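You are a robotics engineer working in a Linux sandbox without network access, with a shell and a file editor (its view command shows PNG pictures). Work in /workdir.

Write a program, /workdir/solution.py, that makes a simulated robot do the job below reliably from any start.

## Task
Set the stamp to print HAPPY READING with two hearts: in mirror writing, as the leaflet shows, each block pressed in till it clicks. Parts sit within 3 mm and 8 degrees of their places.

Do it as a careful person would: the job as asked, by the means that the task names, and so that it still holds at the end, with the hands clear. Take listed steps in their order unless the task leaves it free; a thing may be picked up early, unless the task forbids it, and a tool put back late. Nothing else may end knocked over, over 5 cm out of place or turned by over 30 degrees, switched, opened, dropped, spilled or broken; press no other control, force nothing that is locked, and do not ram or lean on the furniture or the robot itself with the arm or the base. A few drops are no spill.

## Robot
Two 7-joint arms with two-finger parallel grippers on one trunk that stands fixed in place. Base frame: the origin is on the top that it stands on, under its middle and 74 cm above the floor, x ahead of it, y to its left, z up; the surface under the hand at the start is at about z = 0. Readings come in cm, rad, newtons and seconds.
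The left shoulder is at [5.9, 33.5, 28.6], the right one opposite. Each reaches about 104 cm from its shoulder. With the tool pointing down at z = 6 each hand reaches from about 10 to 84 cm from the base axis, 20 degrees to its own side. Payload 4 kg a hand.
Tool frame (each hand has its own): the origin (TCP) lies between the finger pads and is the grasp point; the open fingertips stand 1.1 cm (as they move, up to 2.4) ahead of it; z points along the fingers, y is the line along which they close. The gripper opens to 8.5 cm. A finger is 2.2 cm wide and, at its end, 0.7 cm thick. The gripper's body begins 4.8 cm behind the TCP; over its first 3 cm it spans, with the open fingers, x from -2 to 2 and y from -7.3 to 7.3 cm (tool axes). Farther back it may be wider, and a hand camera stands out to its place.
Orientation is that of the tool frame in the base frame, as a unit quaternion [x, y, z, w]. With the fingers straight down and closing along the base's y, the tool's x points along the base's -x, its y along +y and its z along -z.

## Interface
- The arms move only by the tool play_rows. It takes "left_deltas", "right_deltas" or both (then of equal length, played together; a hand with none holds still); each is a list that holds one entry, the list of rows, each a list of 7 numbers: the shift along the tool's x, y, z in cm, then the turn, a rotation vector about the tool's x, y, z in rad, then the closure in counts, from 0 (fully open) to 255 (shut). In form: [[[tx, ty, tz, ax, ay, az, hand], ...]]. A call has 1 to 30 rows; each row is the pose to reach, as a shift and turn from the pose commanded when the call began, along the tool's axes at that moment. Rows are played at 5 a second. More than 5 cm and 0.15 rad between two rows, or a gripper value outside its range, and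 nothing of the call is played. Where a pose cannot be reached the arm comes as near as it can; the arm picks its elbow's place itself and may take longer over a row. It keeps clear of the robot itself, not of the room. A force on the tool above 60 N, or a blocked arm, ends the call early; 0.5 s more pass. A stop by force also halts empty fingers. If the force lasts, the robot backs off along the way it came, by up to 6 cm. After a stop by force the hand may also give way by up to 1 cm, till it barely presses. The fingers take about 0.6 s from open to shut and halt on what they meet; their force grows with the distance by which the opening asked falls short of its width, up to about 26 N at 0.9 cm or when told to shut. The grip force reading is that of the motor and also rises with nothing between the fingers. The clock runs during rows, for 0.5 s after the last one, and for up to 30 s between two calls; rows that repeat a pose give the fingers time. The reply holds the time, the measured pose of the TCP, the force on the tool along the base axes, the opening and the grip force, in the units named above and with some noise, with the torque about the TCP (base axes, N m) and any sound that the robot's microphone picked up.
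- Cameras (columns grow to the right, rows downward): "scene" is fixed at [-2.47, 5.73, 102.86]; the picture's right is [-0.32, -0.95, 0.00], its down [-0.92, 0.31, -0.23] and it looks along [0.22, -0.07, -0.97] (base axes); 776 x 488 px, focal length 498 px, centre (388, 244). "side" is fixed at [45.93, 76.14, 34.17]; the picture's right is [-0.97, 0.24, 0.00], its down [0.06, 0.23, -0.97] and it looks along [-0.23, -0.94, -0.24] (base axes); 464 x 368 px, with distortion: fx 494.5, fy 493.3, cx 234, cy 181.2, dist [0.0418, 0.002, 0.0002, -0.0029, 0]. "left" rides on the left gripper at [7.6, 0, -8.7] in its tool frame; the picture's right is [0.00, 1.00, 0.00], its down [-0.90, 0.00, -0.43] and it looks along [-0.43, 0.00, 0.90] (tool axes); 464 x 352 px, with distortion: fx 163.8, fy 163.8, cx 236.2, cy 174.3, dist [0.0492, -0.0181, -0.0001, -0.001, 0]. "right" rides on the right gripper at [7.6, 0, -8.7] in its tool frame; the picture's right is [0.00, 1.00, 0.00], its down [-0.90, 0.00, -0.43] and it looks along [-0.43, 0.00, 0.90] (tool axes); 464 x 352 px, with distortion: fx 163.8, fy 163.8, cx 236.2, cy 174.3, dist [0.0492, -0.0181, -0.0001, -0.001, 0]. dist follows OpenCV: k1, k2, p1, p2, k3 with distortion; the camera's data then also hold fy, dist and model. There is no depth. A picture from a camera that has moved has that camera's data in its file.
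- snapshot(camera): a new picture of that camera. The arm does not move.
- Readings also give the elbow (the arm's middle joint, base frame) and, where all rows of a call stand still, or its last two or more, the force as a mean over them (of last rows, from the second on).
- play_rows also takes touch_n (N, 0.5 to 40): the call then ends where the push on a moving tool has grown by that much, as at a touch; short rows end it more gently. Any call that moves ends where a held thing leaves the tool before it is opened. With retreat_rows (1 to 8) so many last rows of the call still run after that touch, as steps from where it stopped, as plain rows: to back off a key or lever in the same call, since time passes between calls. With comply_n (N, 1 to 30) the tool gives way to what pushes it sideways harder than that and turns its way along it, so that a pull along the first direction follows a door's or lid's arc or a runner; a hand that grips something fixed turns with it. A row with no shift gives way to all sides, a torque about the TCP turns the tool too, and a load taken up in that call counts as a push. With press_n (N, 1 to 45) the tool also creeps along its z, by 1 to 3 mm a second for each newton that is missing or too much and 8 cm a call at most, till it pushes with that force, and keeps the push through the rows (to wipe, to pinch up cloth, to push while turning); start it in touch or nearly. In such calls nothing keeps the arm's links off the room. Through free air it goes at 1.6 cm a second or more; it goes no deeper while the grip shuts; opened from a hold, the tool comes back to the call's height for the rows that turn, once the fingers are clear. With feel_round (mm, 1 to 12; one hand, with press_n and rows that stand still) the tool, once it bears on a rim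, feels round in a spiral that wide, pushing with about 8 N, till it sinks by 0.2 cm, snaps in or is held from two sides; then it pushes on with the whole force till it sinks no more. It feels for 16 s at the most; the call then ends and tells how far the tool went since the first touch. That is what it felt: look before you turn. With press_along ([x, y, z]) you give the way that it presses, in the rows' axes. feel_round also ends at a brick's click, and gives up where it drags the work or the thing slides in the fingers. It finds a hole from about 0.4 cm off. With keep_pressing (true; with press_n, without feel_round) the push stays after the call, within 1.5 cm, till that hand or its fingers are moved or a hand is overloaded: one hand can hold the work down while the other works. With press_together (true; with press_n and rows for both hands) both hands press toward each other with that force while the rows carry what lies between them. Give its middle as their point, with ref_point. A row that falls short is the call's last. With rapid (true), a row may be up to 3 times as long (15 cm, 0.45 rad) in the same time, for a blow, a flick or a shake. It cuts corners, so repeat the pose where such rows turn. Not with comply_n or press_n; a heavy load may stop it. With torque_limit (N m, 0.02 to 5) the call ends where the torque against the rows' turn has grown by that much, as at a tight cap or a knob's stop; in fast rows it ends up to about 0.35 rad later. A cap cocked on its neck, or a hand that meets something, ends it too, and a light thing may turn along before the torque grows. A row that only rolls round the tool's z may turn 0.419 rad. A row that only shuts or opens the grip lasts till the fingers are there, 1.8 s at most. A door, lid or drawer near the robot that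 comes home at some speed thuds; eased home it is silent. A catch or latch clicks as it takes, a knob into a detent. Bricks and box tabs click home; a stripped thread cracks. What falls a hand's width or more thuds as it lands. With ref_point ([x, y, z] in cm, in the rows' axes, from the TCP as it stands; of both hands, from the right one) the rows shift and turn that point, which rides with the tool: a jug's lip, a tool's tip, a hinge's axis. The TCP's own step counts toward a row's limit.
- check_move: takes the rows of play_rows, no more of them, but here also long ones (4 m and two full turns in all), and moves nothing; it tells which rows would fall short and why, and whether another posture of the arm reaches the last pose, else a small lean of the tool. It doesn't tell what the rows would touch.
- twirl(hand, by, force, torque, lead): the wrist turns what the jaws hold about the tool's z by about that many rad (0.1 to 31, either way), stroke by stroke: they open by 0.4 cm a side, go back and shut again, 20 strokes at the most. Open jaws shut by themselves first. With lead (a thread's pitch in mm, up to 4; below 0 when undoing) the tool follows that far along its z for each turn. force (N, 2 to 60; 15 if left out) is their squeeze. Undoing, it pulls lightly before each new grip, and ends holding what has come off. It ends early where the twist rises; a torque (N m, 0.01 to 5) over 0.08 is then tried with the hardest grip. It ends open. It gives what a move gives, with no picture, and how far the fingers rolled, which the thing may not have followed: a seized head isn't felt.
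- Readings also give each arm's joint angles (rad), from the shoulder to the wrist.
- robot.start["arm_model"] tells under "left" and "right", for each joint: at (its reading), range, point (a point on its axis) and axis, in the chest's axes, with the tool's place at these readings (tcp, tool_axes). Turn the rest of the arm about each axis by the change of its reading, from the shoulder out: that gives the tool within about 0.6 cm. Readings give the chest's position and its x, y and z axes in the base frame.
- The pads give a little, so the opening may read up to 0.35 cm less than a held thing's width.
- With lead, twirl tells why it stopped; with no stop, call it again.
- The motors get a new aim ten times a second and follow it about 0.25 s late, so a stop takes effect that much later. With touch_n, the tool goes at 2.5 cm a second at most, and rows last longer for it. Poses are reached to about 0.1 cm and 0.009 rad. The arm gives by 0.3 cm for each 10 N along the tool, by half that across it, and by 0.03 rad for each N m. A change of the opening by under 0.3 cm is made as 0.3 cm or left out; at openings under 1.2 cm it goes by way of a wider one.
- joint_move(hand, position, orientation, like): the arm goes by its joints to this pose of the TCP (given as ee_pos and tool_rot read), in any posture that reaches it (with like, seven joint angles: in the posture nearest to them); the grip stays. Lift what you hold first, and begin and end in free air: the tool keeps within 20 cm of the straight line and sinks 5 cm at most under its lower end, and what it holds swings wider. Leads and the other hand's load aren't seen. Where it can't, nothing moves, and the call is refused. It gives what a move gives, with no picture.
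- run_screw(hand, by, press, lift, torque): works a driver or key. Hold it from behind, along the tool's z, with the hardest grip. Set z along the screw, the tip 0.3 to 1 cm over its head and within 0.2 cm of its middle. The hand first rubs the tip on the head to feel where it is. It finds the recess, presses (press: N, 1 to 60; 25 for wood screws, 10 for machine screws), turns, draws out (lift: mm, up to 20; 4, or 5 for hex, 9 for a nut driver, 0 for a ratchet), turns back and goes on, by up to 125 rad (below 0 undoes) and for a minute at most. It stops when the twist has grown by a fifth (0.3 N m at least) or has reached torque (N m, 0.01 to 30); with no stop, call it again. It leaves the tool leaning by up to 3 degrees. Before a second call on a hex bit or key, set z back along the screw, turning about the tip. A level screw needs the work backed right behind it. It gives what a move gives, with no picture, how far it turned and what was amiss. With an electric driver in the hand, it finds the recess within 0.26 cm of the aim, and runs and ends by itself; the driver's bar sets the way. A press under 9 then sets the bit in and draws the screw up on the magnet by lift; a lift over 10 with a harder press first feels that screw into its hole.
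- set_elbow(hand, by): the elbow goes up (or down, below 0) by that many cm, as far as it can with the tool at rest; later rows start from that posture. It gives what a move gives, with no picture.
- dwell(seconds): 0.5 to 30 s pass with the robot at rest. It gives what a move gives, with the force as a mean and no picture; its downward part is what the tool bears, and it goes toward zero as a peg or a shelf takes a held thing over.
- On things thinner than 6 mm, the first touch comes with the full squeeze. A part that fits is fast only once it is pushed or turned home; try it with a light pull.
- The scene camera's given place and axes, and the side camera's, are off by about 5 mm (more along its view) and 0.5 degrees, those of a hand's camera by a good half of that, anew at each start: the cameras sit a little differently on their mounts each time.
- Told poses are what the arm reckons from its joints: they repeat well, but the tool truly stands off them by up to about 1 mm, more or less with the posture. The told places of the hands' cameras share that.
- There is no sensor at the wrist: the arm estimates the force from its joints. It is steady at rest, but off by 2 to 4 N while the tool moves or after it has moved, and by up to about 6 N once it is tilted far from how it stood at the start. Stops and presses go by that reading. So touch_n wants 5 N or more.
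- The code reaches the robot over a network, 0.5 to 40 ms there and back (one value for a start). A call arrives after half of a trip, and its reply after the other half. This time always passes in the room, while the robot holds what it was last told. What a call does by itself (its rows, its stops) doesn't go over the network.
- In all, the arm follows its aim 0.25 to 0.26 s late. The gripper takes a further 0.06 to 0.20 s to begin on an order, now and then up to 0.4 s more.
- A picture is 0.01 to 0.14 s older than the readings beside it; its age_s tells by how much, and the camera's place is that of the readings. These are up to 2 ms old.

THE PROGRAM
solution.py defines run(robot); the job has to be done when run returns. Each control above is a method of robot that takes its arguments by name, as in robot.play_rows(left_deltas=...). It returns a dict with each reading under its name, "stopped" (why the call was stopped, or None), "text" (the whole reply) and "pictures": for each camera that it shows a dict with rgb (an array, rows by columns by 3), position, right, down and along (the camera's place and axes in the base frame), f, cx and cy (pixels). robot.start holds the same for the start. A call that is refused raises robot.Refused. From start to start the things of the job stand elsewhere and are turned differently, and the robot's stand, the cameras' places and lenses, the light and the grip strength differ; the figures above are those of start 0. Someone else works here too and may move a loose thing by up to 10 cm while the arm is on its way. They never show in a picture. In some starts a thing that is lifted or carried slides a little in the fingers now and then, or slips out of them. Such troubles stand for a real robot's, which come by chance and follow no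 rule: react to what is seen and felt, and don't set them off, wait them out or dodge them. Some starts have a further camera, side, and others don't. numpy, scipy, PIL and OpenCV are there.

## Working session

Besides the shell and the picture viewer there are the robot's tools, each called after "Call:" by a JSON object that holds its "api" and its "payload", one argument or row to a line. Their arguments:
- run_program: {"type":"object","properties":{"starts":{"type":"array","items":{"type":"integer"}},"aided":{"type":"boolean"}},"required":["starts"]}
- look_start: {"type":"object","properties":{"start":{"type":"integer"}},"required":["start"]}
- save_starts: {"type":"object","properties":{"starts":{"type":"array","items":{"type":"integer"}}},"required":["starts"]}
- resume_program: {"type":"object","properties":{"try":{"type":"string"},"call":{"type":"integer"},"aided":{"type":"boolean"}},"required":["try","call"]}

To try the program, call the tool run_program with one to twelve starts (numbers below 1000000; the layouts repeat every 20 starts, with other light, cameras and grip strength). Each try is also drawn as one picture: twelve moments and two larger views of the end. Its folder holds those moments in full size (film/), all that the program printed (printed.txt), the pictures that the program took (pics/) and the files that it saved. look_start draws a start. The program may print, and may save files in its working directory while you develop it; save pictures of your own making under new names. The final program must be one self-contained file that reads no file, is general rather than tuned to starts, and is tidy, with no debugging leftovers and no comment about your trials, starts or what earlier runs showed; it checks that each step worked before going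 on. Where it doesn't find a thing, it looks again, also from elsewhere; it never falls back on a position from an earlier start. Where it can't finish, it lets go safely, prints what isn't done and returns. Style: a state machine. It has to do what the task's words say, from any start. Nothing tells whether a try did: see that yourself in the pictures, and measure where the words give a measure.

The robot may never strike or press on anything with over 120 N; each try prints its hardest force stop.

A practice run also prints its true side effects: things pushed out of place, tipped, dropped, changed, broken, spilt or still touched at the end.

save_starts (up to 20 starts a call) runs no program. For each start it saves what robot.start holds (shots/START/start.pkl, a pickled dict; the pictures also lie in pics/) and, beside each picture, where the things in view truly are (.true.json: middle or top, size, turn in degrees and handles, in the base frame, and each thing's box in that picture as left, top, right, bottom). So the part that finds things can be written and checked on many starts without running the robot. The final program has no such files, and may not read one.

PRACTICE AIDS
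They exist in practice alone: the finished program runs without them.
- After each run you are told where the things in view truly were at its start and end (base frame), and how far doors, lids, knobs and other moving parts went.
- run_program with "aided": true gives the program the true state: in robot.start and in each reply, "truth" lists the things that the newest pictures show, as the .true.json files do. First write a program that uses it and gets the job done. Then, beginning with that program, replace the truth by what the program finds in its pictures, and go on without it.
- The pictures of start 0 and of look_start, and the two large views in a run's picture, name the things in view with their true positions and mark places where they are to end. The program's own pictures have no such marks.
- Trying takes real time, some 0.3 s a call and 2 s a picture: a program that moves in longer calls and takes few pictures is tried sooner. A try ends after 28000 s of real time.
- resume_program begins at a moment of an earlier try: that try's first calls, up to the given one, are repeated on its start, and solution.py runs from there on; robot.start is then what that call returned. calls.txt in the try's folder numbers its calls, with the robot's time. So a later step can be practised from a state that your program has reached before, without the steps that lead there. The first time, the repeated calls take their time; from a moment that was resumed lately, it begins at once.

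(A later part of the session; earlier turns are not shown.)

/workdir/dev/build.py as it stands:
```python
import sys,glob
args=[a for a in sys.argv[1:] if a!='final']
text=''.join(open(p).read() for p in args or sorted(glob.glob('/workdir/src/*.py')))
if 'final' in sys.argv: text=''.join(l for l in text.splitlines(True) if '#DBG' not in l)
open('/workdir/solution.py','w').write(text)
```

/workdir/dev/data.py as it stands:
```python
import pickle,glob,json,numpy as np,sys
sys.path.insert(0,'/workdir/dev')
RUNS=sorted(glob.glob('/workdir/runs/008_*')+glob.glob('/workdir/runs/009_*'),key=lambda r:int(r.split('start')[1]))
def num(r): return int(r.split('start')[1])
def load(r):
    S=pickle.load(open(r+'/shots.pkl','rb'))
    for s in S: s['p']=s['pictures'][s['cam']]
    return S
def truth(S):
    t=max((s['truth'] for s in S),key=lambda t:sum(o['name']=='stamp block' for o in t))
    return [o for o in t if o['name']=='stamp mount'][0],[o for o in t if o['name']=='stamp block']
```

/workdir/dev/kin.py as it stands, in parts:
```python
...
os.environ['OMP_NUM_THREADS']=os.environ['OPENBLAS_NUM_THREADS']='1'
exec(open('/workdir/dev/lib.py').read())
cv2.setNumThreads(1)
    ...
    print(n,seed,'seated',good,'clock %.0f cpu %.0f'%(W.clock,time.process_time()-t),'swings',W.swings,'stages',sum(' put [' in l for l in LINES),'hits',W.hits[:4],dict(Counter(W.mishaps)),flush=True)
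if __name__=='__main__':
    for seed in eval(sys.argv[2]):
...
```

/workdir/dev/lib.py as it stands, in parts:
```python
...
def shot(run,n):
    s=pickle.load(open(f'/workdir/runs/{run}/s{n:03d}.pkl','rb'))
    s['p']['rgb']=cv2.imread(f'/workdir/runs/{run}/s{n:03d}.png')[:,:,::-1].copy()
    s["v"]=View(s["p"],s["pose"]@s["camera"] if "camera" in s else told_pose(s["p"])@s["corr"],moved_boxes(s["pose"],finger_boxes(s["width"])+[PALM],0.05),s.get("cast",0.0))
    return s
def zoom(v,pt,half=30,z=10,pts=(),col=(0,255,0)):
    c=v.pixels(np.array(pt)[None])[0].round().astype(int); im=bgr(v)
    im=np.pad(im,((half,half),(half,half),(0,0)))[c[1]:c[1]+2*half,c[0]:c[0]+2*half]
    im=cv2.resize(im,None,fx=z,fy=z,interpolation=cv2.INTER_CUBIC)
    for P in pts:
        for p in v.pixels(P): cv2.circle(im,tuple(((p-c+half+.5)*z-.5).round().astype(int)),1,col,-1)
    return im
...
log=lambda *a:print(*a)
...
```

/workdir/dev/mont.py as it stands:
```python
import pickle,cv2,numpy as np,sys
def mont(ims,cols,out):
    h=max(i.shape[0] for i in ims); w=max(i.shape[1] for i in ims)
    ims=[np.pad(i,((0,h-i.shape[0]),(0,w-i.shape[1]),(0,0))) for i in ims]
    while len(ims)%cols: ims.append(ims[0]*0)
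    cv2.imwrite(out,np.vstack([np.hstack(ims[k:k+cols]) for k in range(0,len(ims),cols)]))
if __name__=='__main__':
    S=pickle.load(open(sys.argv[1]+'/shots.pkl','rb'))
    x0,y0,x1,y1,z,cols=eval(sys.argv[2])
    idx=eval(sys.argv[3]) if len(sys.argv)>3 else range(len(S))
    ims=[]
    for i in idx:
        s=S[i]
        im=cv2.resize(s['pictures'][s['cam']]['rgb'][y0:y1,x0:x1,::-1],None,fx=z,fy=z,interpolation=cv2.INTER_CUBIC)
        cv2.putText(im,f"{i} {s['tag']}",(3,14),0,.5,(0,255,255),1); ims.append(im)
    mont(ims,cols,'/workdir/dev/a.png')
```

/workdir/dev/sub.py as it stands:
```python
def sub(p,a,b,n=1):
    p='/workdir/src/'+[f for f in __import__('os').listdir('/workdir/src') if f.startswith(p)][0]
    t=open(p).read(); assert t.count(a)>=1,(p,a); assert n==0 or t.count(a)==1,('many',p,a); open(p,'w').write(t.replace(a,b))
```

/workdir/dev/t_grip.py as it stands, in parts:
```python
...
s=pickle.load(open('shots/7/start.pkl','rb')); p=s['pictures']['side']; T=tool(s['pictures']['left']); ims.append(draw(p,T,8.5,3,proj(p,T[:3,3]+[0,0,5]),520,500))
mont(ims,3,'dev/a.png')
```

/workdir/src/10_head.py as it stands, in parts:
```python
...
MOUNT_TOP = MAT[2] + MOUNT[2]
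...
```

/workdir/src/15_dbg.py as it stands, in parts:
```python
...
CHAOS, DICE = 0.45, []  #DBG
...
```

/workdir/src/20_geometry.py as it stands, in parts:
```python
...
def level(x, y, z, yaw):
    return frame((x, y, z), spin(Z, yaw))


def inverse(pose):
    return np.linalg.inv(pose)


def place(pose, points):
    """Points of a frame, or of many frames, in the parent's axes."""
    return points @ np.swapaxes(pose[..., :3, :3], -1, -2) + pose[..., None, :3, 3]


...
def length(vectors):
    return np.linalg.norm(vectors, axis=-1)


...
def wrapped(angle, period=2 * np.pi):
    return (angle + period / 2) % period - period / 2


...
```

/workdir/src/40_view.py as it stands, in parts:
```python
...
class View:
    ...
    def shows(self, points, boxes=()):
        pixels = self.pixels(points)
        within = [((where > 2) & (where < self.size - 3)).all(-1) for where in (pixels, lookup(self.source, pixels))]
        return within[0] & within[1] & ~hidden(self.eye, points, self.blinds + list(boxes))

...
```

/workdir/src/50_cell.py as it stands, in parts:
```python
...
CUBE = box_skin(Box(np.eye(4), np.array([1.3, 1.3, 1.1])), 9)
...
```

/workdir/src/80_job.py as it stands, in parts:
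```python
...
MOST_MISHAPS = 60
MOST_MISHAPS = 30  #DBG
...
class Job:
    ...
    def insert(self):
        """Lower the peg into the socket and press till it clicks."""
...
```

Call:
{"api": "run_program", "payload": {
  "starts": [11,13,15,16],
  "aided": true
}}

```text
start 11: the program ran to its end; ended at 1608 s after 711 calls; force stops 0; side effects: none; picture: runs/016_start11/film.png
truly, at the start (base frame, cm): stamp mount middle [29.5, -5.5, 2.1], turned -90.0 degrees; stamp block middle [27.5, -17.2, 2.1], turned 83.0 degrees; stamp block middle [41.8, -3.9, 2.1], turned 115.0 degrees; stamp block middle [23.1, 28.1, 2.1], turned 117.0 degrees; stamp block middle [37.3, -1.1, 2.1], turned 162.0 degrees; stamp block middle [19.1, -23.7, 2.1], turned -89.0 degrees; stamp block middle [40.0, 7.7, 2.1], turned 121.0 degrees; stamp block middle [20.5, -5.7, 2.1], turned -168.0 degrees; stamp block middle [26.2, 18.8, 2.1], turned 119.0 degrees; stamp block middle [18.2, -36.6, 2.1], turned -1.0 degrees; stamp block middle [10.4, -13.3, 1.3], turned 3.0 degrees; stamp block middle [33.2, -22.5, 2.1], turned 81.0 degrees; stamp block middle [38.2, -9.8, 2.1], turned -43.0 degrees; stamp block middle [10.0, -7.6, 1.3], turned 119.0 degrees; stamp block middle [7.3, -21.5, 1.3], turned 120.0 degrees; greeting stamp leaflet middle [63.0, -6.7, 13.3], turned -90.0 degrees
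truly, at the end (base frame, cm): stamp mount middle [29.6, -5.6, 2.1], turned -90.0 degrees; stamp block middle [32.0, 10.4, 2.1], turned 179.0 degrees; stamp block middle [32.1, -10.1, 3.9], turned 90.0 degrees; stamp block middle [30.3, -7.9, 4.6], turned -87.0 degrees; stamp block middle [32.1, -5.6, 3.9], turned -90.0 degrees; stamp block middle [32.2, -2.6, 4.5], turned -44.0 degrees; stamp block middle [40.0, 7.7, 2.1], turned 121.0 degrees; stamp block middle [32.1, -12.3, 3.9], turned -90.0 degrees; stamp block middle [26.2, 18.8, 2.1], turned 119.0 degrees; stamp block middle [18.2, -36.6, 2.1], turned -1.0 degrees; stamp block middle [28.0, -5.5, 4.7], turned 178.0 degrees; stamp block middle [33.2, -22.5, 2.1], turned 81.0 degrees; stamp block middle [40.1, -31.5, 2.1], turned -180.0 degrees; stamp block middle [10.0, -7.6, 1.3], turned 119.0 degrees; stamp block middle [7.3, -21.5, 1.3], turned 120.0 degrees; colour wheel leaflet middle [63.4, -42.0, 101.3], turned -90.0 degrees
carry: chaos
carry: chaos
A block is not where it was seen.
A block is not where it was seen.
A block is not where it was seen.
inspect: what looked like a block is none
approach: the left hand has no free way
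inspect: what looked like a block is none
carry: chaos
carry: chaos
inspect: what looked like a block is none
inspect: what looked like a block is none
inspect: what looked like a block is none
inspect: the mount is not where it was
inspect: the mount is not where it was
search: the mount is not where it was
search: the mount is not where it was
search: no hand can look there
search: no hand can look there
carry: chaos
insert: the left hand did not arrive: it fell short
carry: chaos
search: the right hand did not arrive: it fell short
search: no hand can look there
A block is not where it was seen.
A block is not where it was seen.
A block is not where it was seen.
search: the left hand has no free way
search: the left hand has no free way
search: the left hand has no free way
search: the left hand has no free way
search: the left hand has no free way
search: the left hand has no free way
search: the left hand has no free way
search: the left hand has no free way
search: the left hand has no free way
finish: the left hand has no free way
Not done: A (socket 3), P (socket 5), Y (socket 6), * (socket 7), R (socket 8), E (socket 9), A (socket 10), D (socket 11), I (socket 12), N (socket 13), G (socket 14)

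start 13: the program did not end by itself; ended at 27912 s after 19960 calls; force stops 0; side effects: none; picture: runs/016_start13/film.png
truly, at the start (base frame, cm): stamp mount middle [24.5, -10.5, 2.1], turned -90.0 degrees; stamp block middle [35.3, -30.0, 2.1], turned 112.0 degrees; stamp block middle [38.5, -17.1, 2.1], turned 136.0 degrees; stamp block middle [8.4, -14.7, 1.3], turned -170.0 degrees; stamp block middle [34.2, 11.3, 2.1], turned -146.0 degrees; stamp block middle [16.6, -39.8, 2.1], turned -26.0 degrees; stamp block middle [38.2, -9.9, 2.1], turned 76.0 degrees; stamp block middle [13.3, -17.3, 2.1], turned 148.0 degrees; stamp block middle [14.0, 21.5, 2.1], turned 99.0 degrees; stamp block middle [-0.1, -26.6, 1.3], turned 94.0 degrees; stamp block middle [7.9, 7.5, 1.3], turned 163.0 degrees; stamp block middle [37.5, -5.8, 2.1], turned -16.0 degrees; stamp block middle [25.6, -25.4, 2.1], turned -113.0 degrees; stamp block middle [14.9, -9.2, 2.1], turned -6.0 degrees; stamp block middle [2.3, -11.9, 1.3], turned 132.0 degrees; project board middle [29.0, -10.5, 0.4], turned -90.0 degrees
truly, at the end (base frame, cm): stamp mount middle [24.6, -10.6, 2.1], turned -90.0 degrees; stamp block middle [27.1, -3.9, 3.9], turned -90.0 degrees; stamp block middle [27.1, -15.1, 3.9], turned 90.0 degrees; stamp block middle [27.1, -12.9, 3.9], turned -90.0 degrees; stamp block middle [27.1, -10.6, 3.9], turned -90.0 degrees; stamp block middle [27.1, -8.4, 3.9], turned -89.0 degrees; stamp block middle [29.0, 13.5, 2.1], turned -90.0 degrees; stamp block middle [27.1, -17.4, 3.9], turned -90.0 degrees; stamp block middle [22.1, -17.4, 3.9], turned -90.0 degrees; stamp block middle [22.1, -15.1, 3.9], turned -90.0 degrees; stamp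 block middle [16.7, -11.8, 2.0], turned -49.0 degrees; stamp block middle [37.5, -5.8, 2.1], turned -16.0 degrees; stamp block middle [25.6, -25.4, 2.1], turned -113.0 degrees; stamp block middle [14.9, -9.2, 2.1], turned -6.0 degrees; stamp block middle [2.3, -11.9, 1.3], turned 132.0 degrees; colour wheel leaflet middle [58.4, -47.0, 101.3], turned -90.0 degrees
here it was seen.
A block is not where it was seen.
A block is not where it was seen.
A block is not where it was seen.
A block is not where it was seen.
A block is not where it was seen.
A block is not where it was seen.
A block is not where it was seen.
A block is not where it was seen.
A block is not where it was seen.
A block is not where it was seen.
A block is not where it was seen.
A block is not where it was seen.
A block is not where it was seen.
A block is not where it was seen.
A block is not where it was seen.
A block is not where it was seen.
A block is not where it was seen.
A block is not where it was seen.
A block is not where it was seen.
A block is not where it was seen.
A block is not where it was seen.
A block is not where it was seen.
A block is not where it was seen.
A block is not where it was seen.
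A block is not where it was seen.
A block is not where it was seen.
A block is not where it was seen.
A block is not where it was seen.
A block is not where it was seen.
A block is not where it was seen.
A block is not where it was seen.
A block is not where it was seen.
A block is not where it was seen.
A block is not where it was seen.
A block is not where it was seen.
A block is not where it was seen.
A block is not where it was seen.
A block is not where it was seen.
A block is not where it was seen.
A block is not where it was seen.
A block is not where it was seen.
A block is not where it was seen.
A block is not where it was seen.
A block is not where it was seen.
A block is not where it was seen.
A block is not where it was seen.
A block is not where it was seen.
A block is not where it was seen.
A block is not where it was seen.
A block is not where it was seen.
A block is not where it was seen.
A block is not where it was seen.
A block is not where it was seen.
A block is not where it was seen.
A block is not where it was seen.
A block is not where it was seen.
A block is not where it was seen.
A block is not where it was seen.
A block is not where it was seen.
A block is not where it was seen.
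A block is not where it was seen.
A block is not where it was seen.
A block is not where it was seen.
A block is not where it was seen.
A block is not where it was seen.
A block is not where it was seen.
A block is not where it was seen.
A block is not where it was seen.
A block is not where it was seen.
A block is not where it was seen.
A block is not where it was seen.
A block is not where it was seen.
A block is not where it was seen.

start 15: the program ran to its end; ended at 17398 s after 13299 calls; force stops 0; side effects: none; picture: runs/016_start15/film.png
truly, at the start (base frame, cm): stamp mount middle [28.1, -0.5, 2.1], turned -113.0 degrees; stamp block middle [40.0, -1.6, 2.1], turned 60.0 degrees; stamp block middle [27.3, -17.9, 2.1], turned -147.0 degrees; stamp block middle [21.8, 28.3, 2.1], turned 76.0 degrees; stamp block middle [36.3, 20.2, 2.1], turned -68.0 degrees; stamp block middle [26.9, -34.3, 2.1], turned -77.0 degrees; stamp block middle [41.7, 12.1, 2.1], turned 5.0 degrees; stamp block middle [18.8, 13.7, 2.1], turned 41.0 degrees; stamp block middle [16.3, 8.6, 1.3], turned -163.0 degrees; stamp block middle [11.2, -12.8, 1.3], turned -179.0 degrees; stamp block middle [14.2, 1.5, 1.3], turned -156.0 degrees; stamp block middle [37.3, 12.5, 2.1], turned -172.0 degrees; stamp block middle [39.2, -12.6, 2.1], turned -159.0 degrees; stamp block middle [16.7, -28.2, 1.3], turned -5.0 degrees; stamp block middle [18.5, -34.3, 2.1], turned 119.0 degrees; greeting stamp leaflet middle [62.8, -2.9, 13.3], turned -91.0 degrees
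truly, at the end (base frame, cm): stamp mount middle [28.2, -0.6, 2.1], turned -113.0 degrees; stamp block middle [27.8, -7.8, 3.9], turned -113.0 degrees; stamp block middle [28.7, -5.7, 3.9], turned -113.0 degrees; stamp block middle [25.0, -1.7, 3.9], turned -113.0 degrees; stamp block middle [31.4, 0.5, 3.9], turned -114.0 degrees; stamp block middle [30.5, -1.6, 3.9], turned -113.0 degrees; stamp block middle [32.3, 2.5, 3.9], turned -114.0 degrees; stamp block middle [30.6, 8.1, 4.6], turned -107.0 degrees; stamp block middle [23.2, -5.8, 3.9], turned -113.0 degrees; stamp block middle [24.1, -3.7, 3.9], turned -113.0 degrees; stamp block middle [29.6, -3.7, 3.9], turned -113.0 degrees; stamp block middle [25.9, 0.4, 3.9], turned -114.0 degrees; stamp block middle [26.8, 2.5, 3.9], turned -113.0 degrees; stamp block middle [27.7, 4.5, 3.9], turned 67.0 degrees; stamp block middle [40.1, -8.4, 2.1], turned -120.0 degrees
en.
A block is not where it was seen.
A block is not where it was seen.
A block is not where it was seen.
A block is not where it was seen.
A block is not where it was seen.
A block is not where it was seen.
A block is not where it was seen.
A block is not where it was seen.
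A block is not where it was seen.
A block is not where it was seen.
A block is not where it was seen.
A block is not where it was seen.
A block is not where it was seen.
A block is not where it was seen.
A block is not where it was seen.
A block is not where it was seen.
A block is not where it was seen.
A block is not where it was seen.
A block is not where it was seen.
A block is not where it was seen.
A block is not where it was seen.
A block is not where it was seen.
A block is not where it was seen.
A block is not where it was seen.
A block is not where it was seen.
A block is not where it was seen.
A block is not where it was seen.
A block is not where it was seen.
A block is not where it was seen.
A block is not where it was seen.
A block is not where it was seen.
A block is not where it was seen.
A block is not where it was seen.
A block is not where it was seen.
A block is not where it was seen.
A block is not where it was seen.
A block is not where it was seen.
A block is not where it was seen.
A block is not where it was seen.
A block is not where it was seen.
A block is not where it was seen.
A block is not where it was seen.
A block is not where it was seen.
A block is not where it was seen.
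A block is not where it was seen.
A block is not where it was seen.
A block is not where it was seen.
A block is not where it was seen.
A block is not where it was seen.
A block is not where it was seen.
A block is not where it was seen.
A block is not where it was seen.
A block is not where it was seen.
A block is not where it was seen.
A block is not where it was seen.
carry: chaos
carry: chaos
A block is not where it was seen.
align: the block met something above its socket
align: the block met something above its socket
align: the block met something above its socket
align: the block met something above its socket
align: the block met something above its socket
align: the block met something above its socket
align: the block met something above its socket
align: the block met something above its socket
align: the block met something above its socket
align: the block met something above its socket
align: the block met something above its socket
Not done: * (socket 7), G (socket 14)

start 16: the program ran to its end; ended at 1202 s after 614 calls; force stops 0; side effects: none; picture: runs/016_start16/film.png
truly, at the start (base frame, cm): stamp mount middle [24.5, -5.5, 2.1], turned -90.0 degrees; stamp block middle [37.4, -25.9, 2.1], turned -119.0 degrees; stamp block middle [28.4, -24.2, 2.1], turned -35.0 degrees; stamp block middle [11.5, 8.1, 1.3], turned 111.0 degrees; stamp block middle [37.5, -6.7, 2.1], turned 53.0 degrees; stamp block middle [14.1, -14.4, 2.1], turned -104.0 degrees; stamp block middle [29.7, 13.8, 2.1], turned 146.0 degrees; stamp block middle [11.0, -1.2, 1.3], turned -173.0 degrees; stamp block middle [14.9, 23.9, 2.1], turned -97.0 degrees; stamp block middle [21.6, -21.6, 2.1], turned -69.0 degrees; stamp block middle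 [20.7, 25.5, 2.1], turned -47.0 degrees; stamp block middle [34.7, 15.5, 2.1], turned 101.0 degrees; stamp block middle [37.8, -14.2, 2.1], turned -29.0 degrees; stamp block middle [18.4, -39.0, 2.1], turned -124.0 degrees; stamp block middle [4.3, -12.1, 1.3], turned -117.0 degrees; greeting stamp leaflet middle [57.3, -9.1, 13.3], turned -90.0 degrees
truly, at the end (base frame, cm): stamp mount middle [30.5, 18.9, 3.4], turned -138.0 degrees; stamp block middle [33.3, 9.9, 2.1], turned -102.0 degrees; stamp block middle [28.5, 14.5, 5.7], turned -139.0 degrees; stamp block middle [11.5, 8.1, 1.3], turned 111.0 degrees; stamp block middle [56.0, 17.0, 1.2], turned -111.0 degrees; stamp block middle [31.9, 17.5, 5.7], turned -138.0 degrees; stamp block middle [31.1, 12.4, 2.1], turned 141.0 degrees; stamp block middle [29.1, -1.2, 2.1], turned 90.0 degrees; stamp block middle [14.9, 23.9, 2.1], turned -97.0 degrees; stamp block middle [15.1, -18.0, 2.1], turned -64.0 degrees; stamp block middle [30.2, 16.0, 5.7], turned -138.0 degrees; stamp block middle [35.0, 15.3, 2.1], turned 101.0 degrees; stamp block middle [37.8, -14.2, 2.1], turned -29.0 degrees; stamp block middle [18.4, -39.0, 2.1], turned -124.0 degrees; stamp block middle [4.3, -12.1, 1.3], turned -117.0 degrees; colour wheel leaflet middle [58.4, -42.0, 101.3], turned -90.0 degrees
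carry: chaos
approach: the mount is not where it was
approach: the block does not lie as it did
approach: the mount is not where it was
approach: the block does not lie as it did
align: the block met something above its socket
align: the block met something above its socket
align: the block met something above its socket
align: the block met something above its socket
align: the block met something above its socket
align: the block met something above its socket
align: the block met something above its socket
align: the block met something above its socket
carry: chaos
search: the mount is not where it was
put_down: the place for the block is taken
put_down: the mount is not where it was
find_mount: the mount was not found
A block is not where it was seen.
A block is not where it was seen.
align: the block has slid in the fingers
A block is not where it was seen.
carry: the right hand did not arrive: it fell short
carry: chaos
A block is not where it was seen.
search: the mount is not where it was
search: no hand can look there
search: the mount is not where it was
search: the mount is not where it was
search: the mount is not where it was
A block is not where it was seen.
A block is not where it was seen.
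A block is not where it was seen.
A block is not where it was seen.
A block is not where it was seen.
search: no hand can look there
search: the mount is not where it was
search: the mount is not where it was
search: the mount is not where it was
Not done: * (socket 1), P (socket 5), Y (socket 6), * (socket 7), R (socket 8), E (socket 9), A (socket 10), D (socket 11), I (socket 12), N (socket 13), G (socket 14)
```

```bash
cd /workdir && df -h . | tail -1 && du -sh runs/016_* && for r in runs/016_start*; do echo $r $(ls $r/s*.png | wc -l) $(wc -l < $r/log.txt); done; grep -n "CHAOS" runs/016_start*/log.txt | cut -c1-120
```

```text
/dev/vda        252G  9.7G   72G  12% /
86M	runs/016_start11
4.3G	runs/016_start13
2.7G	runs/016_start15
81M	runs/016_start16
runs/016_start11 207 944
runs/016_start13 9830 25654
runs/016_start15 6389 19669
runs/016_start16 169 850
runs/016_start11/log.txt:45:  90.5   CHAOS [-0.22  1.84  2.09  0.1   0.55  0.16]
runs/016_start11/log.txt:65: 116.7   CHAOS [ 0.    0.    1.59 -0.13 -0.39  0.39]
runs/016_start11/log.txt:277: 422.4   CHAOS [ 0.53 -0.89  0.76  0.04  0.01 -0.25]
runs/016_start11/log.txt:309: 472.7   CHAOS [0.   0.   1.74 0.   0.   0.  ]
runs/016_start11/log.txt:630:1056.0   CHAOS [-1.18 -1.72  0.73 -0.21 -0.07 -0.03]
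runs/016_start11/log.txt:675:1128.4   CHAOS [ 0.5   2.01  2.09 -0.17  0.08 -0.08]
runs/016_start13/log.txt:37: 100.6   CHAOS [-1.57  1.35  1.15  0.19  0.39  0.27]
runs/016_start13/log.txt:305: 393.1   CHAOS [ 0.35  0.15  2.8  -0.09  0.64 -0.25]
runs/016_start13/log.txt:325: 418.8   CHAOS [-0.58 -0.15  2.43 -0.34 -0.29 -0.08]
runs/016_start13/log.txt:611: 790.2   CHAOS [ 2.05  0.28  1.45 -0.36 -0.17  0.04]
runs/016_start13/log.txt:794:1132.5   CHAOS [-1.86  1.5   0.95 -0.02  0.21 -0.23]
runs/016_start15/log.txt:64: 106.7   CHAOS [ 1.13 -2.43  1.52  0.1  -0.37  0.12]
runs/016_start15/log.txt:209: 329.0   CHAOS [-3.72 -2.82  0.62  0.    0.    0.  ]
runs/016_start15/log.txt:274: 409.7   CHAOS [1.5  2.51 0.7  0.   0.   0.  ]
runs/016_start15/log.txt:294: 436.7   CHAOS [ 2.87 -1.42  1.8  -0.    0.33  0.25]
runs/016_start15/log.txt:447: 625.2   CHAOS [-0.01  0.22  0.96 -0.12  0.37 -0.49]
runs/016_start15/log.txt:558: 818.0   CHAOS [ 0.    0.    2.73  0.59  0.19 -0.33]
runs/016_start15/log.txt:808:1160.2   CHAOS [ 0.    0.    2.17 -0.44  0.45 -0.  ]
runs/016_start15/log.txt:19160:16756.4   CHAOS [3.   1.45 0.94 0.   0.   0.  ]
runs/016_start15/log.txt:19335:16975.0   CHAOS [ 0.    0.    1.41  0.17 -0.11 -0.04]
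runs/016_start16/log.txt:51: 113.1   CHAOS [ 0.79  0.57  1.31 -0.17  0.19 -0.11]
runs/016_start16/log.txt:335: 418.7   CHAOS [-1.84 -3.09  2.55 -0.69  0.01  1.13]
runs/016_start16/log.txt:548: 702.0   CHAOS [ 0.65 -1.41  1.52  0.    0.    0.  ]
```

```bash
cd /workdir && cat > /tmp/e.py <<'E'
import sys; sys.path.insert(0,'/workdir/dev')
from sub import sub
sub('80','''MOST_TRIES = 14          # for one socket
''','''MOST_TRIES = 14          # for one socket
MOST_SECONDS = 3600
MOST_SECONDS = 1700  #DBG
''')
sub('80','''        while state is not None:
''','''        while state is not None and mishaps < MOST_MISHAPS and self.cell.readings["clock"] < MOST_SECONDS:
''')
sub('80','''                mishaps += 1
                state = self.recover if mishaps < MOST_MISHAPS else None
''','''                state, mishaps = self.recover, mishaps + 1
''')
sub('15','CHAOS, DICE = 0.45, []','CHAOS, DICE = 0.0, []')
E
python3 /tmp/e.py; python3 dev/build.py
# keep only the useful part of the two runaway tries
python3 - <<'E'
import glob,os,re,shutil
for r,keep in (('runs/016_start13',lambda n:n<260),('runs/016_start15',lambda n:n<230 or n>6250)):
    for f in glob.glob(r+'/s*.p*'):
        if not keep(int(re.findall(r's(\d+)\.p',f)[0])): os.remove(f)
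    shutil.rmtree(r+'/pics',ignore_errors=True)
E
du -sh runs; sed -n 40,335p runs/016_start16/log.txt | grep -v "choose\|dump\|steer\|press z" | cut -c1-130 | head -130
```

```text
7.9G	runs
  94.8 inspect right 0
  96.8   shot 12
  96.8   block * 0.99 [34.92  6.46  2.05]
  96.8 decide right 0
  96.8   plan right cost 2.2 set angle 0 open 4.2
  96.8 approach right 0
  99.5   shot 13
  99.5   near 0.96 [ 0.02 -0.03  0.    0.    0.   -0.01] z 2.05
  99.5 grasp right 0
 104.1   width 2.26 off [ 0.02 -0.01 -0.01 -0.   -0.   -0.  ]
 104.8 carry right 0
 113.1   CHAOS [ 0.79  0.57  1.31 -0.17  0.19 -0.11]
 113.1 MISHAP chaos
 113.1 recover right 0
 113.1 search right 0
 115.7   shot 14
 115.7   search [ 29.  -11.5   1.8] 13 ANARGYDIP*H*P
 115.7 search right 0
 121.5   shot 15
 121.5   search [20.  -5.5  1.8] 13 ANARGYDIP*H*P
 121.5 search right 0
 126.0   shot 16
 126.0   search [26.  -5.5  1.8] 13 ANARGYDI*H*PP
 126.0 search right 0
 132.9   shot 17
 132.9   search [ 17.  -20.5   1.8] 13 ANARYDI*PHEPG
 132.9 inspect right 0
 137.8   shot 18
 137.8   block * 0.99 [ 37.44 -25.88   2.05]
 137.8 decide right 0
 137.8   plan right cost 1.9 set angle 0 open 4.2
 137.8 approach right 0
 141.4   shot 19
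 141.4   MOUNT LOST
 141.4 MISHAP the mount is not where it was
 141.4 recover right 0
 141.4 find_mount right 0
 145.0   shot 20
 145.0 inspect right 0
 148.3   shot 21
 148.3   block * 0.85 [ 27.01 -11.45   4.35]
 148.3 decide right 0
 148.3   plan right cost 1.8 set angle 0 open 4.2
 148.3 approach right 0
 151.1   shot 22
 151.1   near 0.80 [-0.06  0.04  0.3   0.    0.   -0.  ] z 4.65
 151.1 MISHAP the block does not lie as it did
 151.1 recover right 0
 151.1 inspect right 0
 163.2   shot 23
 163.2   block * 0.97 [ 37.43 -25.88   2.05]
 163.2 decide left 0
 163.2   plan left cost 1.9 set angle 0 open 4.2
 163.2 approach left 0
 166.7   shot 24
 166.7   MOUNT LOST
 166.7 MISHAP the mount is not where it was
 166.7 recover left 0
 166.7 find_mount left 0
 170.2   shot 25
 170.2 inspect left 0
 174.0   shot 26
 174.0   block * 0.84 [ 26.99 -11.5    4.35]
 174.0 decide left 0
 174.0   plan left cost 1.7 set angle 0 open 4.2
 174.0 approach left 0
 178.0   shot 27
 178.0   near 0.00 [-0.11  0.11 -3.1   0.    0.   -0.12] z 1.25
 178.0 MISHAP the block does not lie as it did
 178.0 recover left 0
 178.0 inspect left 0
 180.9   shot 28
 180.9   block * 0.98 [ 37.4  -25.87   2.05]
 180.9 decide left 0
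 180.9   plan left cost 2.2 set angle 0 open 4.2
 180.9 approach left 0
 185.9   shot 29
 185.9   near 0.98 [ 0.02 -0.01  0.    0.    0.   -0.  ] z 2.05
 185.9 grasp left 0
 190.4   width 2.26 off [-0.01 -0.    0.01  0.    0.    0.  ]
 191.1 carry left 0
 193.3 align left 0
 193.3   shot 30
 193.3   mount [-0.04 -0.    0.06  0.    0.   -0.01] False
 193.3   held 0.99 [-0.32 -0.11  0.  ] mm width 2.26
 195.2   >> stopped in row 3 (left hand): the force on the tool changed by as much as was asked; the commanded pose now lies on th
 195.2 MISHAP the block met something above its socket
 195.2 recover left 0
 195.9 carry left 0
 195.9 put_down left 0
 198.7   shot 31
 201.8   put [35.    6.75  2.05] short 0.17 push -0.6
 203.8 inspect left 0
 205.6   shot 32
 205.6   block * 0.98 [34.89  6.89  2.05]
 205.6 decide left 0
 205.6   plan left cost 3.3 set angle 0 open 4.2
 205.6 approach left 0
 211.5   shot 33
 211.5   near 0.98 [ 0.  0.  0.  0.  0. -0.] z 2.05
 211.5 grasp left 0
 216.1   width 2.26 off [-0.   -0.04  0.06  0.   -0.    0.  ]
 216.8 carry left 0
 219.2 align left 0
 219.2   shot 34
 219.2   mount [-0.   -0.    0.05 -0.   -0.    0.  ] False
 219.2   held 0.99 [-0.64  0.05 -0.  ] mm width 2.26
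 221.1   >> stopped in row 3 (left hand): the force on the tool changed by as much as was asked; the commanded pose now lies on th
 221.1 MISHAP the block met something above its socket
 221.1 recover left 0
 221.8 carry left 0
 221.8 put_down left 0
 224.6   shot 35
 227.6   put [35.    6.75  2.05] short 0.19 push 0.2
 229.7 inspect left 0
 231.1   shot 36
 231.1   block * 0.99 [34.9   6.91  2.05]
 231.1 decide left 0
 231.1   plan right cost 3.4 set angle 0 open 4.2
 231.1 approach left 0
 242.2   shot 37
 242.2   near 0.97 [-0.    0.02  0.    0.    0.    0.  ] z 2.05
 242.2 grasp right 0
 246.8   width 2.30 off [-0.24  0.11 -0.18 -0.   -0.01  0.01]
 247.6 carry right 0
 249.8 align right 0
 249.8   shot 38
 249.8   mount [ 0.03 -0.15  0.02 -0.   -0.   -0.  ] False
 249.8   held 0.99 [-0.93  0.41 -0.  ] mm width 2.30
 251.6   >> stopped in row 2 (right hand): the force on the tool changed by as much as was asked; the commanded pose now lies on tTraceback (most recent call last):
  File "<stdin>", line 4, in <module>
IndexError: list index out of range
```

```bash
cd /workdir && python3 - <<'E'
import glob,os,re,shutil
for r,keep in (('runs/016_start13',lambda n:n<260),('runs/016_start15',lambda n:n<230 or n>6250)):
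    for f in glob.glob(r+'/s[0-9]*.p*'):
        if not keep(int(re.findall(r'/s(\d+)\.p',f)[0])): os.remove(f)
    shutil.rmtree(r+'/pics',ignore_errors=True)
E
du -sh runs; cat > dev/drops.py <<'E'
exec(open('/workdir/dev/lib.py').read())
import re,os
def drops(run):
    L=open(f'/workdir/runs/{run}/log.txt').read().splitlines(); out=[]
    for i,l in enumerate(L):
        if 'CHAOS' in l:
            n=next((int(x.split()[-1]) for x in L[i:] if ' shot ' in x),None)
            if n is not None and os.path.exists(f'/workdir/runs/{run}/s{n:03d}.pkl'): out.append(n)
    return out
def on_mount(s):
    m=next((t for t in s['truth'] if 'mount' in t['name']),None)
    if m is None: return []
    M=s['mount']; res=[]
    for t in s['truth']:
        if t['name']=='stamp block':
            p=place(inverse(M),np.array([t['centre']]))[0]
            if abs(p[0])<12 and abs(p[1])<8 and not (abs(t['centre'][2]-3.9)<0.06 and t.get('tilt',0)<2): res.append((p.round(1).tolist(),t['centre'],t['yaw'],t.get('tilt')))
    return res
if __name__=='__main__':
    ims=[]
    for run in sys.argv[1:]:
        for n in drops(run):
            ss=[shot(run,k) for k in range(n,n+3) if os.path.exists(f'/workdir/runs/{run}/s{k:03d}.pkl')]
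            s=ss[0]; om=on_mount(s); print(run,n,sorted(s['seated']),om)
            if om:
                pt=om[-1][1]; s=min(ss,key=lambda s:length(s['v'].eye-pt)+100*(not s['v'].shows(np.array([pt]))[0]))
                im=zoom(s['v'],pt,40,4); im=(255*(im/255.)**.75).astype(np.uint8); cv2.putText(im,f'{run[9:]}:{n}',(5,20),0,0.7,(0,255,255),2); ims.append(im)
    mont(ims,5,'dev/a.png')
E
python3 dev/drops.py 016_start11 016_start13 016_start15 016_start16
```

```text
1.5G	runs
016_start11 13 [] [([11.7, -2.0, -1.3], [27.5, -17.2, 2.1], 83.0, 0), ([-4.4, 7.8, -1.3], [37.3, -1.1, 2.1], 162.0, 0), ([5.8, -7.0, -1.5], [22.5, -11.3, 1.9], -146.0, 90)]
016_start11 16 [] [([3.6, 7.9, -1.5], [37.4, -9.1, 1.9], 73.0, 90), ([-4.4, 7.8, -1.4], [37.3, -1.1, 2.1], 162.0, 0), ([5.8, -7.0, -1.5], [22.5, -11.3, 1.9], -146.0, 90)]
016_start11 63 [0, 1] [([3.6, 7.9, -1.5], [37.4, -9.1, 1.9], 73.0, 90), ([-4.4, 7.8, -1.3], [37.3, -1.1, 2.1], 162.0, 0), ([-0.5, -0.4, 1.3], [29.1, -5.0, 4.7], -140.0, 180)]
016_start11 69 [0, 1] [([3.6, 7.8, -1.5], [37.4, -9.1, 1.9], 73.0, 90), ([2.3, 0.7, 1.2], [30.3, -7.9, 4.6], -87.0, 90), ([-4.4, 7.8, -1.3], [37.3, -1.1, 2.1], 162.0, 0), ([-0.6, -0.4, 1.3], [29.1, -5.0, 4.7], -140.0, 180)]
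016_start11 148 [0, 1] [([2.4, 0.9, 1.2], [30.3, -7.9, 4.6], -87.0, 90), ([-0.3, 7.2, -1.5], [36.7, -5.2, 1.9], 148.0, 90), ([-0.5, -0.3, 1.3], [29.1, -5.0, 4.7], -140.0, 180)]
016_start11 156 [0, 1] [([2.4, 0.8, 1.2], [30.3, -7.9, 4.6], -87.0, 90), ([-0.3, 7.2, -1.5], [36.7, -5.2, 1.9], 146.0, 90), ([-3.0, 2.7, 1.1], [32.2, -2.5, 4.5], -57.0, 90), ([-0.0, -1.0, 1.3], [28.5, -5.5, 4.7], -169.0, 180)]
016_start13 11 [] [([5.0, -0.9, 1.3], [23.7, -15.4, 4.7], -78.0, 0)]
016_start13 51 [0, 1, 2, 3, 4] [([-4.8, 0.9, 1.3], [25.4, -6.0, 4.7], -96.0, 0)]
016_start13 54 [0, 1, 2, 3, 4] [([-8.3, 4.7, 1.3], [29.2, -2.3, 4.7], 98.0, 180)]
016_start13 124 [0, 1, 2, 3, 4, 6] [([-5.2, 6.5, -1.4], [31.1, -5.4, 2.0], -17.0, 90)]
016_start13 163 [0, 1, 2, 3, 4, 6, 7, 8] [([1.1, -7.9, -1.3], [16.7, -11.8, 2.0], -49.0, 90)]Traceback (most recent call last):
  File "/workdir/dev/drops.py", line 27, in <module>
    im=zoom(s['v'],pt,40,4); im=(255*(im/255.)**.75).astype(np.uint8); cv2.putText(im,f'{run[9:]}:{n}',(5,20),0,0.7,(0,255,255),2); ims.append(im)
  File "<string>", line 19, in zoom
cv2.error: OpenCV(4.12.0) /io/opencv/modules/imgproc/src/resize.cpp:4208: error: (-215:Assertion failed) !ssize.empty() in function 'resize'
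```

View /workdir/dev/a.png

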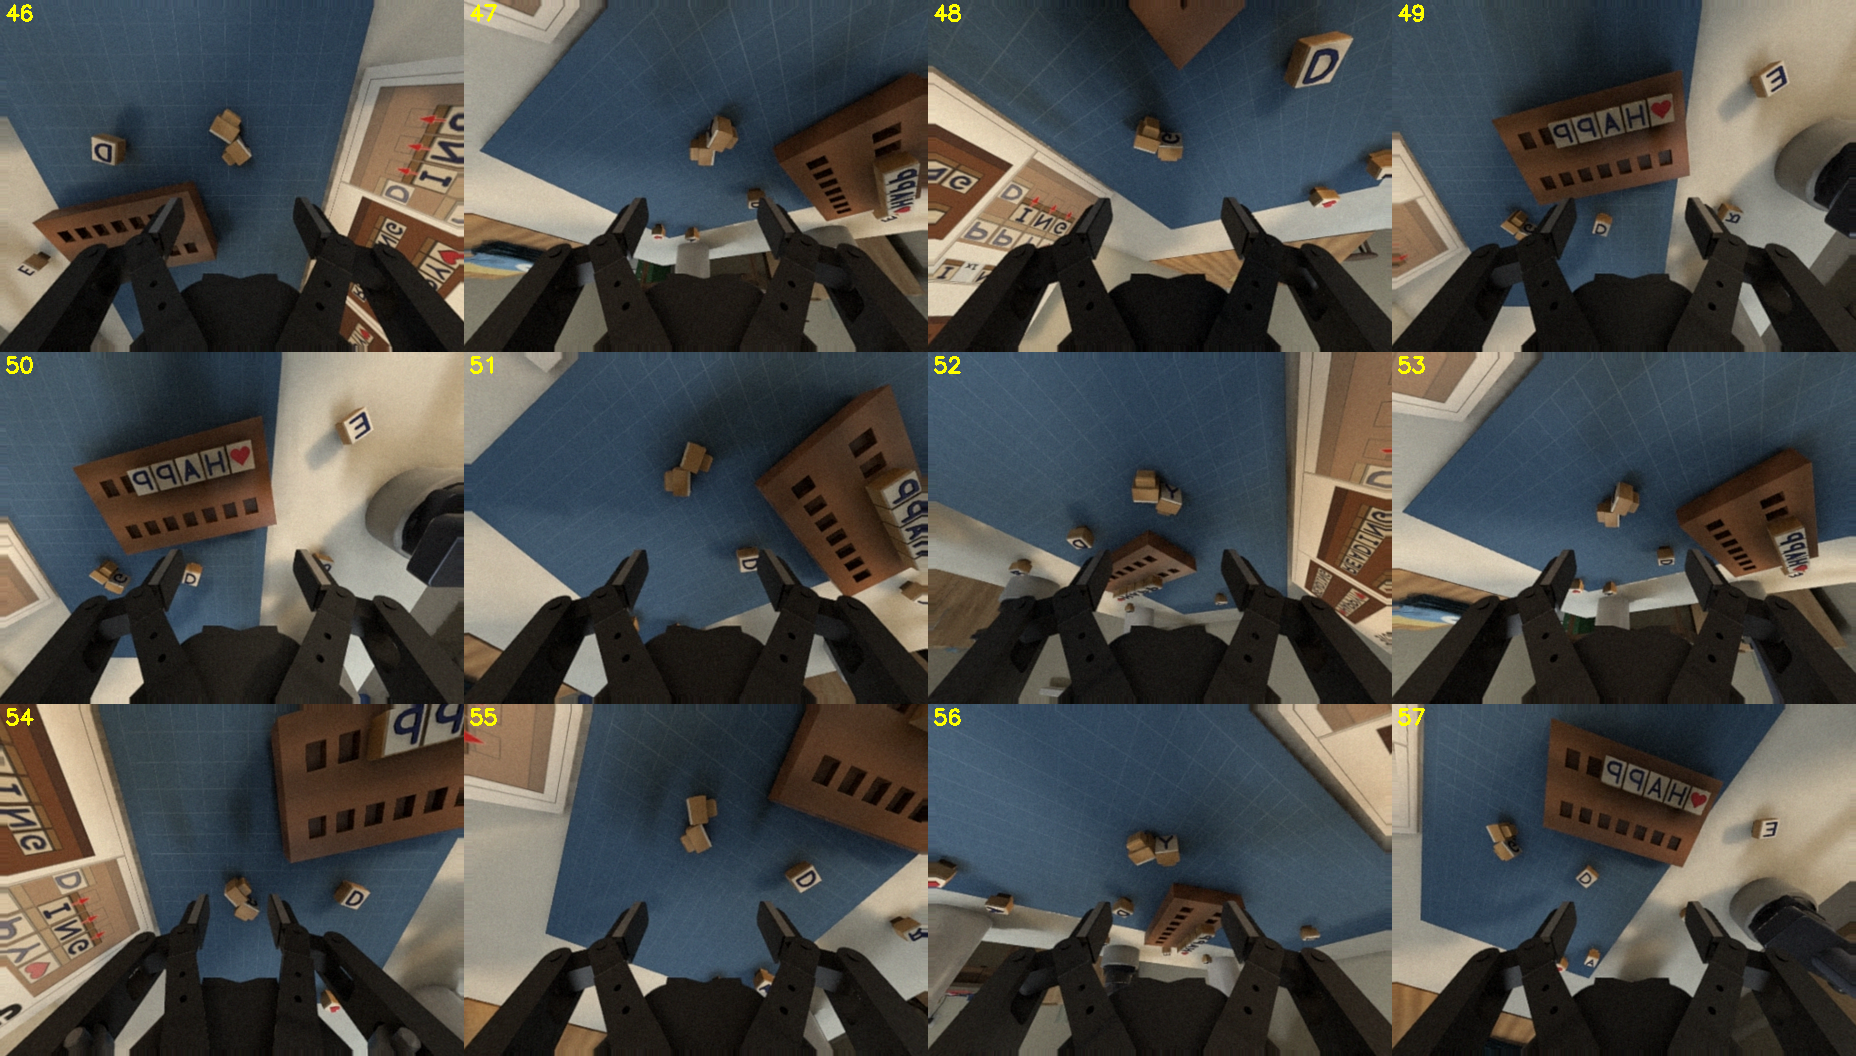

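```bash
cd /workdir && cat > dev/drops.py <<'E'
exec(open('/workdir/dev/lib.py').read())
import re,os
def shots_of(run): return sorted(int(re.findall(r'/s(\d+)\.pkl',f)[0]) for f in glob.glob(f'/workdir/runs/{run}/s[0-9]*.pkl'))
def meta(run,n): return pickle.load(open(f'/workdir/runs/{run}/s{n:03d}.pkl','rb'))
def strays(s):
    m=next((t for t in s['truth'] or () if 'mount' in t['name']),None)
    if m is None or abs(m['centre'][2]-2.1)>0.15: return []
    M=level(*m['centre'][:2],MOUNT_TOP,np.radians(m['yaw'])); res=[]
    for t in s['truth']:
        if t['name']=='stamp block':
            p=place(inverse(M),np.array([t['centre']]))[0]
            held=s['load'] is not None and length((s['pose']@s['load'])[:3,3]-t['centre'])<2
            if abs(p[0])<11.3 and abs(p[1])<7.3 and not held and not (abs(t['centre'][2]-3.9)<0.06 and t.get('tilt',0)<2): res.append((tuple(t['centre']),t['yaw'],t.get('tilt'),tuple(p.round(1).tolist())))
    return res
def collect(runs):
    C={}
    for run in runs:
        for n in shots_of(run):
            s=meta(run,n); eye=(s['pose']@s['camera'])[:3,3]
            for c,yaw,tilt,p in strays(s):
                key=next((k for k in C if k[0]==run and length(np.subtract(k[1],c))<0.35 and abs(wrapped(k[2]-yaw,360))<5),(run,c,yaw,tilt,p))
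                C.setdefault(key,[]).append((n,length(eye-c)))
    return C
if __name__=='__main__':
    ims=[]
    for k,v in collect(sys.argv[1:]).items():
        best=None
        for n,d in sorted(v,key=lambda x:abs(x[1]-15))[:8]:
            s=shot(k[0],n)
            if s['load'] is None and s['v'].shows(np.array([k[1]])+CUBE).all(): best=n; break
        print(k,len(v),best,'%.0f'%d)
        if best is not None:
            im=zoom(s['v'],k[1],40,4); im=(255*(im/255.)**.75).astype(np.uint8); cv2.putText(im,f'{k[0][9:]}:{best} t{k[3]} z{k[1][2]}',(5,20),0,0.7,(0,255,255),2); ims.append(im)
    mont(ims,6,'dev/a.png')
E
python3 dev/drops.py 016_start11 016_start13 016_start15 016_start16
```

```text
('016_start11', (22.5, -11.3, 1.9), -146.0, 90, (5.8, -7.0, -1.5)) 8 20 15
('016_start11', (32.0, -10.0, 4.0), 90.0, 0, (4.5, 2.5, 0.6)) 2 58 16
('016_start11', (29.1, -5.0, 4.7), -140.0, 180, (-0.5, -0.4, 1.3)) 93 146 15
('016_start11', (30.3, -7.9, 4.6), -87.0, 90, (2.4, 0.8, 1.2)) 138 81 15
('016_start11', (36.7, -5.2, 1.9), 148.0, 90, (-0.3, 7.2, -1.5)) 15 160 15
('016_start11', (36.7, -5.2, 1.9), 162.0, 90, (-0.3, 7.2, -1.5)) 1 None 17
('016_start11', (32.2, -2.5, 4.5), -57.0, 90, (-3.0, 2.7, 1.1)) 18 160 14
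('016_start11', (28.5, -5.5, 4.7), -169.0, 180, (0.0, -1.0, 1.3)) 18 161 16
('016_start11', (32.2, -2.6, 4.5), -44.0, 90, (-3.0, 2.6, 1.1)) 33 174 14
('016_start11', (28.0, -5.5, 4.7), 178.0, 180, (-0.1, -1.6, 1.3)) 33 197 15
('016_start13', (23.7, -15.4, 4.7), -78.0, 0, (4.9, -0.8, 1.3)) 3 12 15
('016_start13', (27.0, -17.3, 4.0), -90.0, 0, (6.8, 2.5, 0.6)) 2 16 16
('016_start13', (27.1, -12.9, 4.0), -90.0, 0, (2.3, 2.6, 0.6)) 2 28 16
('016_start13', (25.4, -6.0, 4.7), -96.0, 0, (-4.6, 0.8, 1.3)) 3 52 15
('016_start13', (29.2, -2.3, 4.7), 98.0, 180, (-8.3, 4.6, 1.3)) 64 117 15
('016_start13', (28.5, -3.6, 5.2), 119.0, 120, (-7.0, 3.9, 1.8)) 1 None 16
('016_start13', (31.1, -5.4, 2.0), -17.0, 90, (-5.2, 6.5, -1.4)) 9 124 15
('016_start15', (28.6, -5.7, 4.0), -113.0, 0, (4.6, 2.5, 0.6)) 2 44 16
('016_start15', (25.7, -6.5, 4.7), -114.0, 0, (6.5, 0.1, 1.3)) 3 50 15
('016_start15', (32.0, 0.9, 4.7), -113.0, 0, (-2.9, 3.0, 1.3)) 3 61 15
('016_start15', (33.8, -5.6, 2.0), 139.0, 90, (2.4, 7.2, -1.4)) 10 69 15
('016_start15', (30.5, 8.0, 4.6), -107.0, 90, (-8.9, -1.2, 1.2)) 249 6310 15
('016_start15', (24.0, -3.7, 4.0), -113.0, 0, (4.5, -2.6, 0.6)) 2 None 16
('016_start15', (28.0, -0.2, 4.7), -113.0, 0, (-0.3, -0.3, 1.3)) 3 6302 14
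('016_start16', (27.0, -12.0, 4.3), -89.0, 32, (6.5, 2.5, 0.9)) 25 21 15
('016_start16', (27.0, -12.2, 4.0), -92.0, 0, (6.7, 2.5, 0.6)) 4 None 24
```

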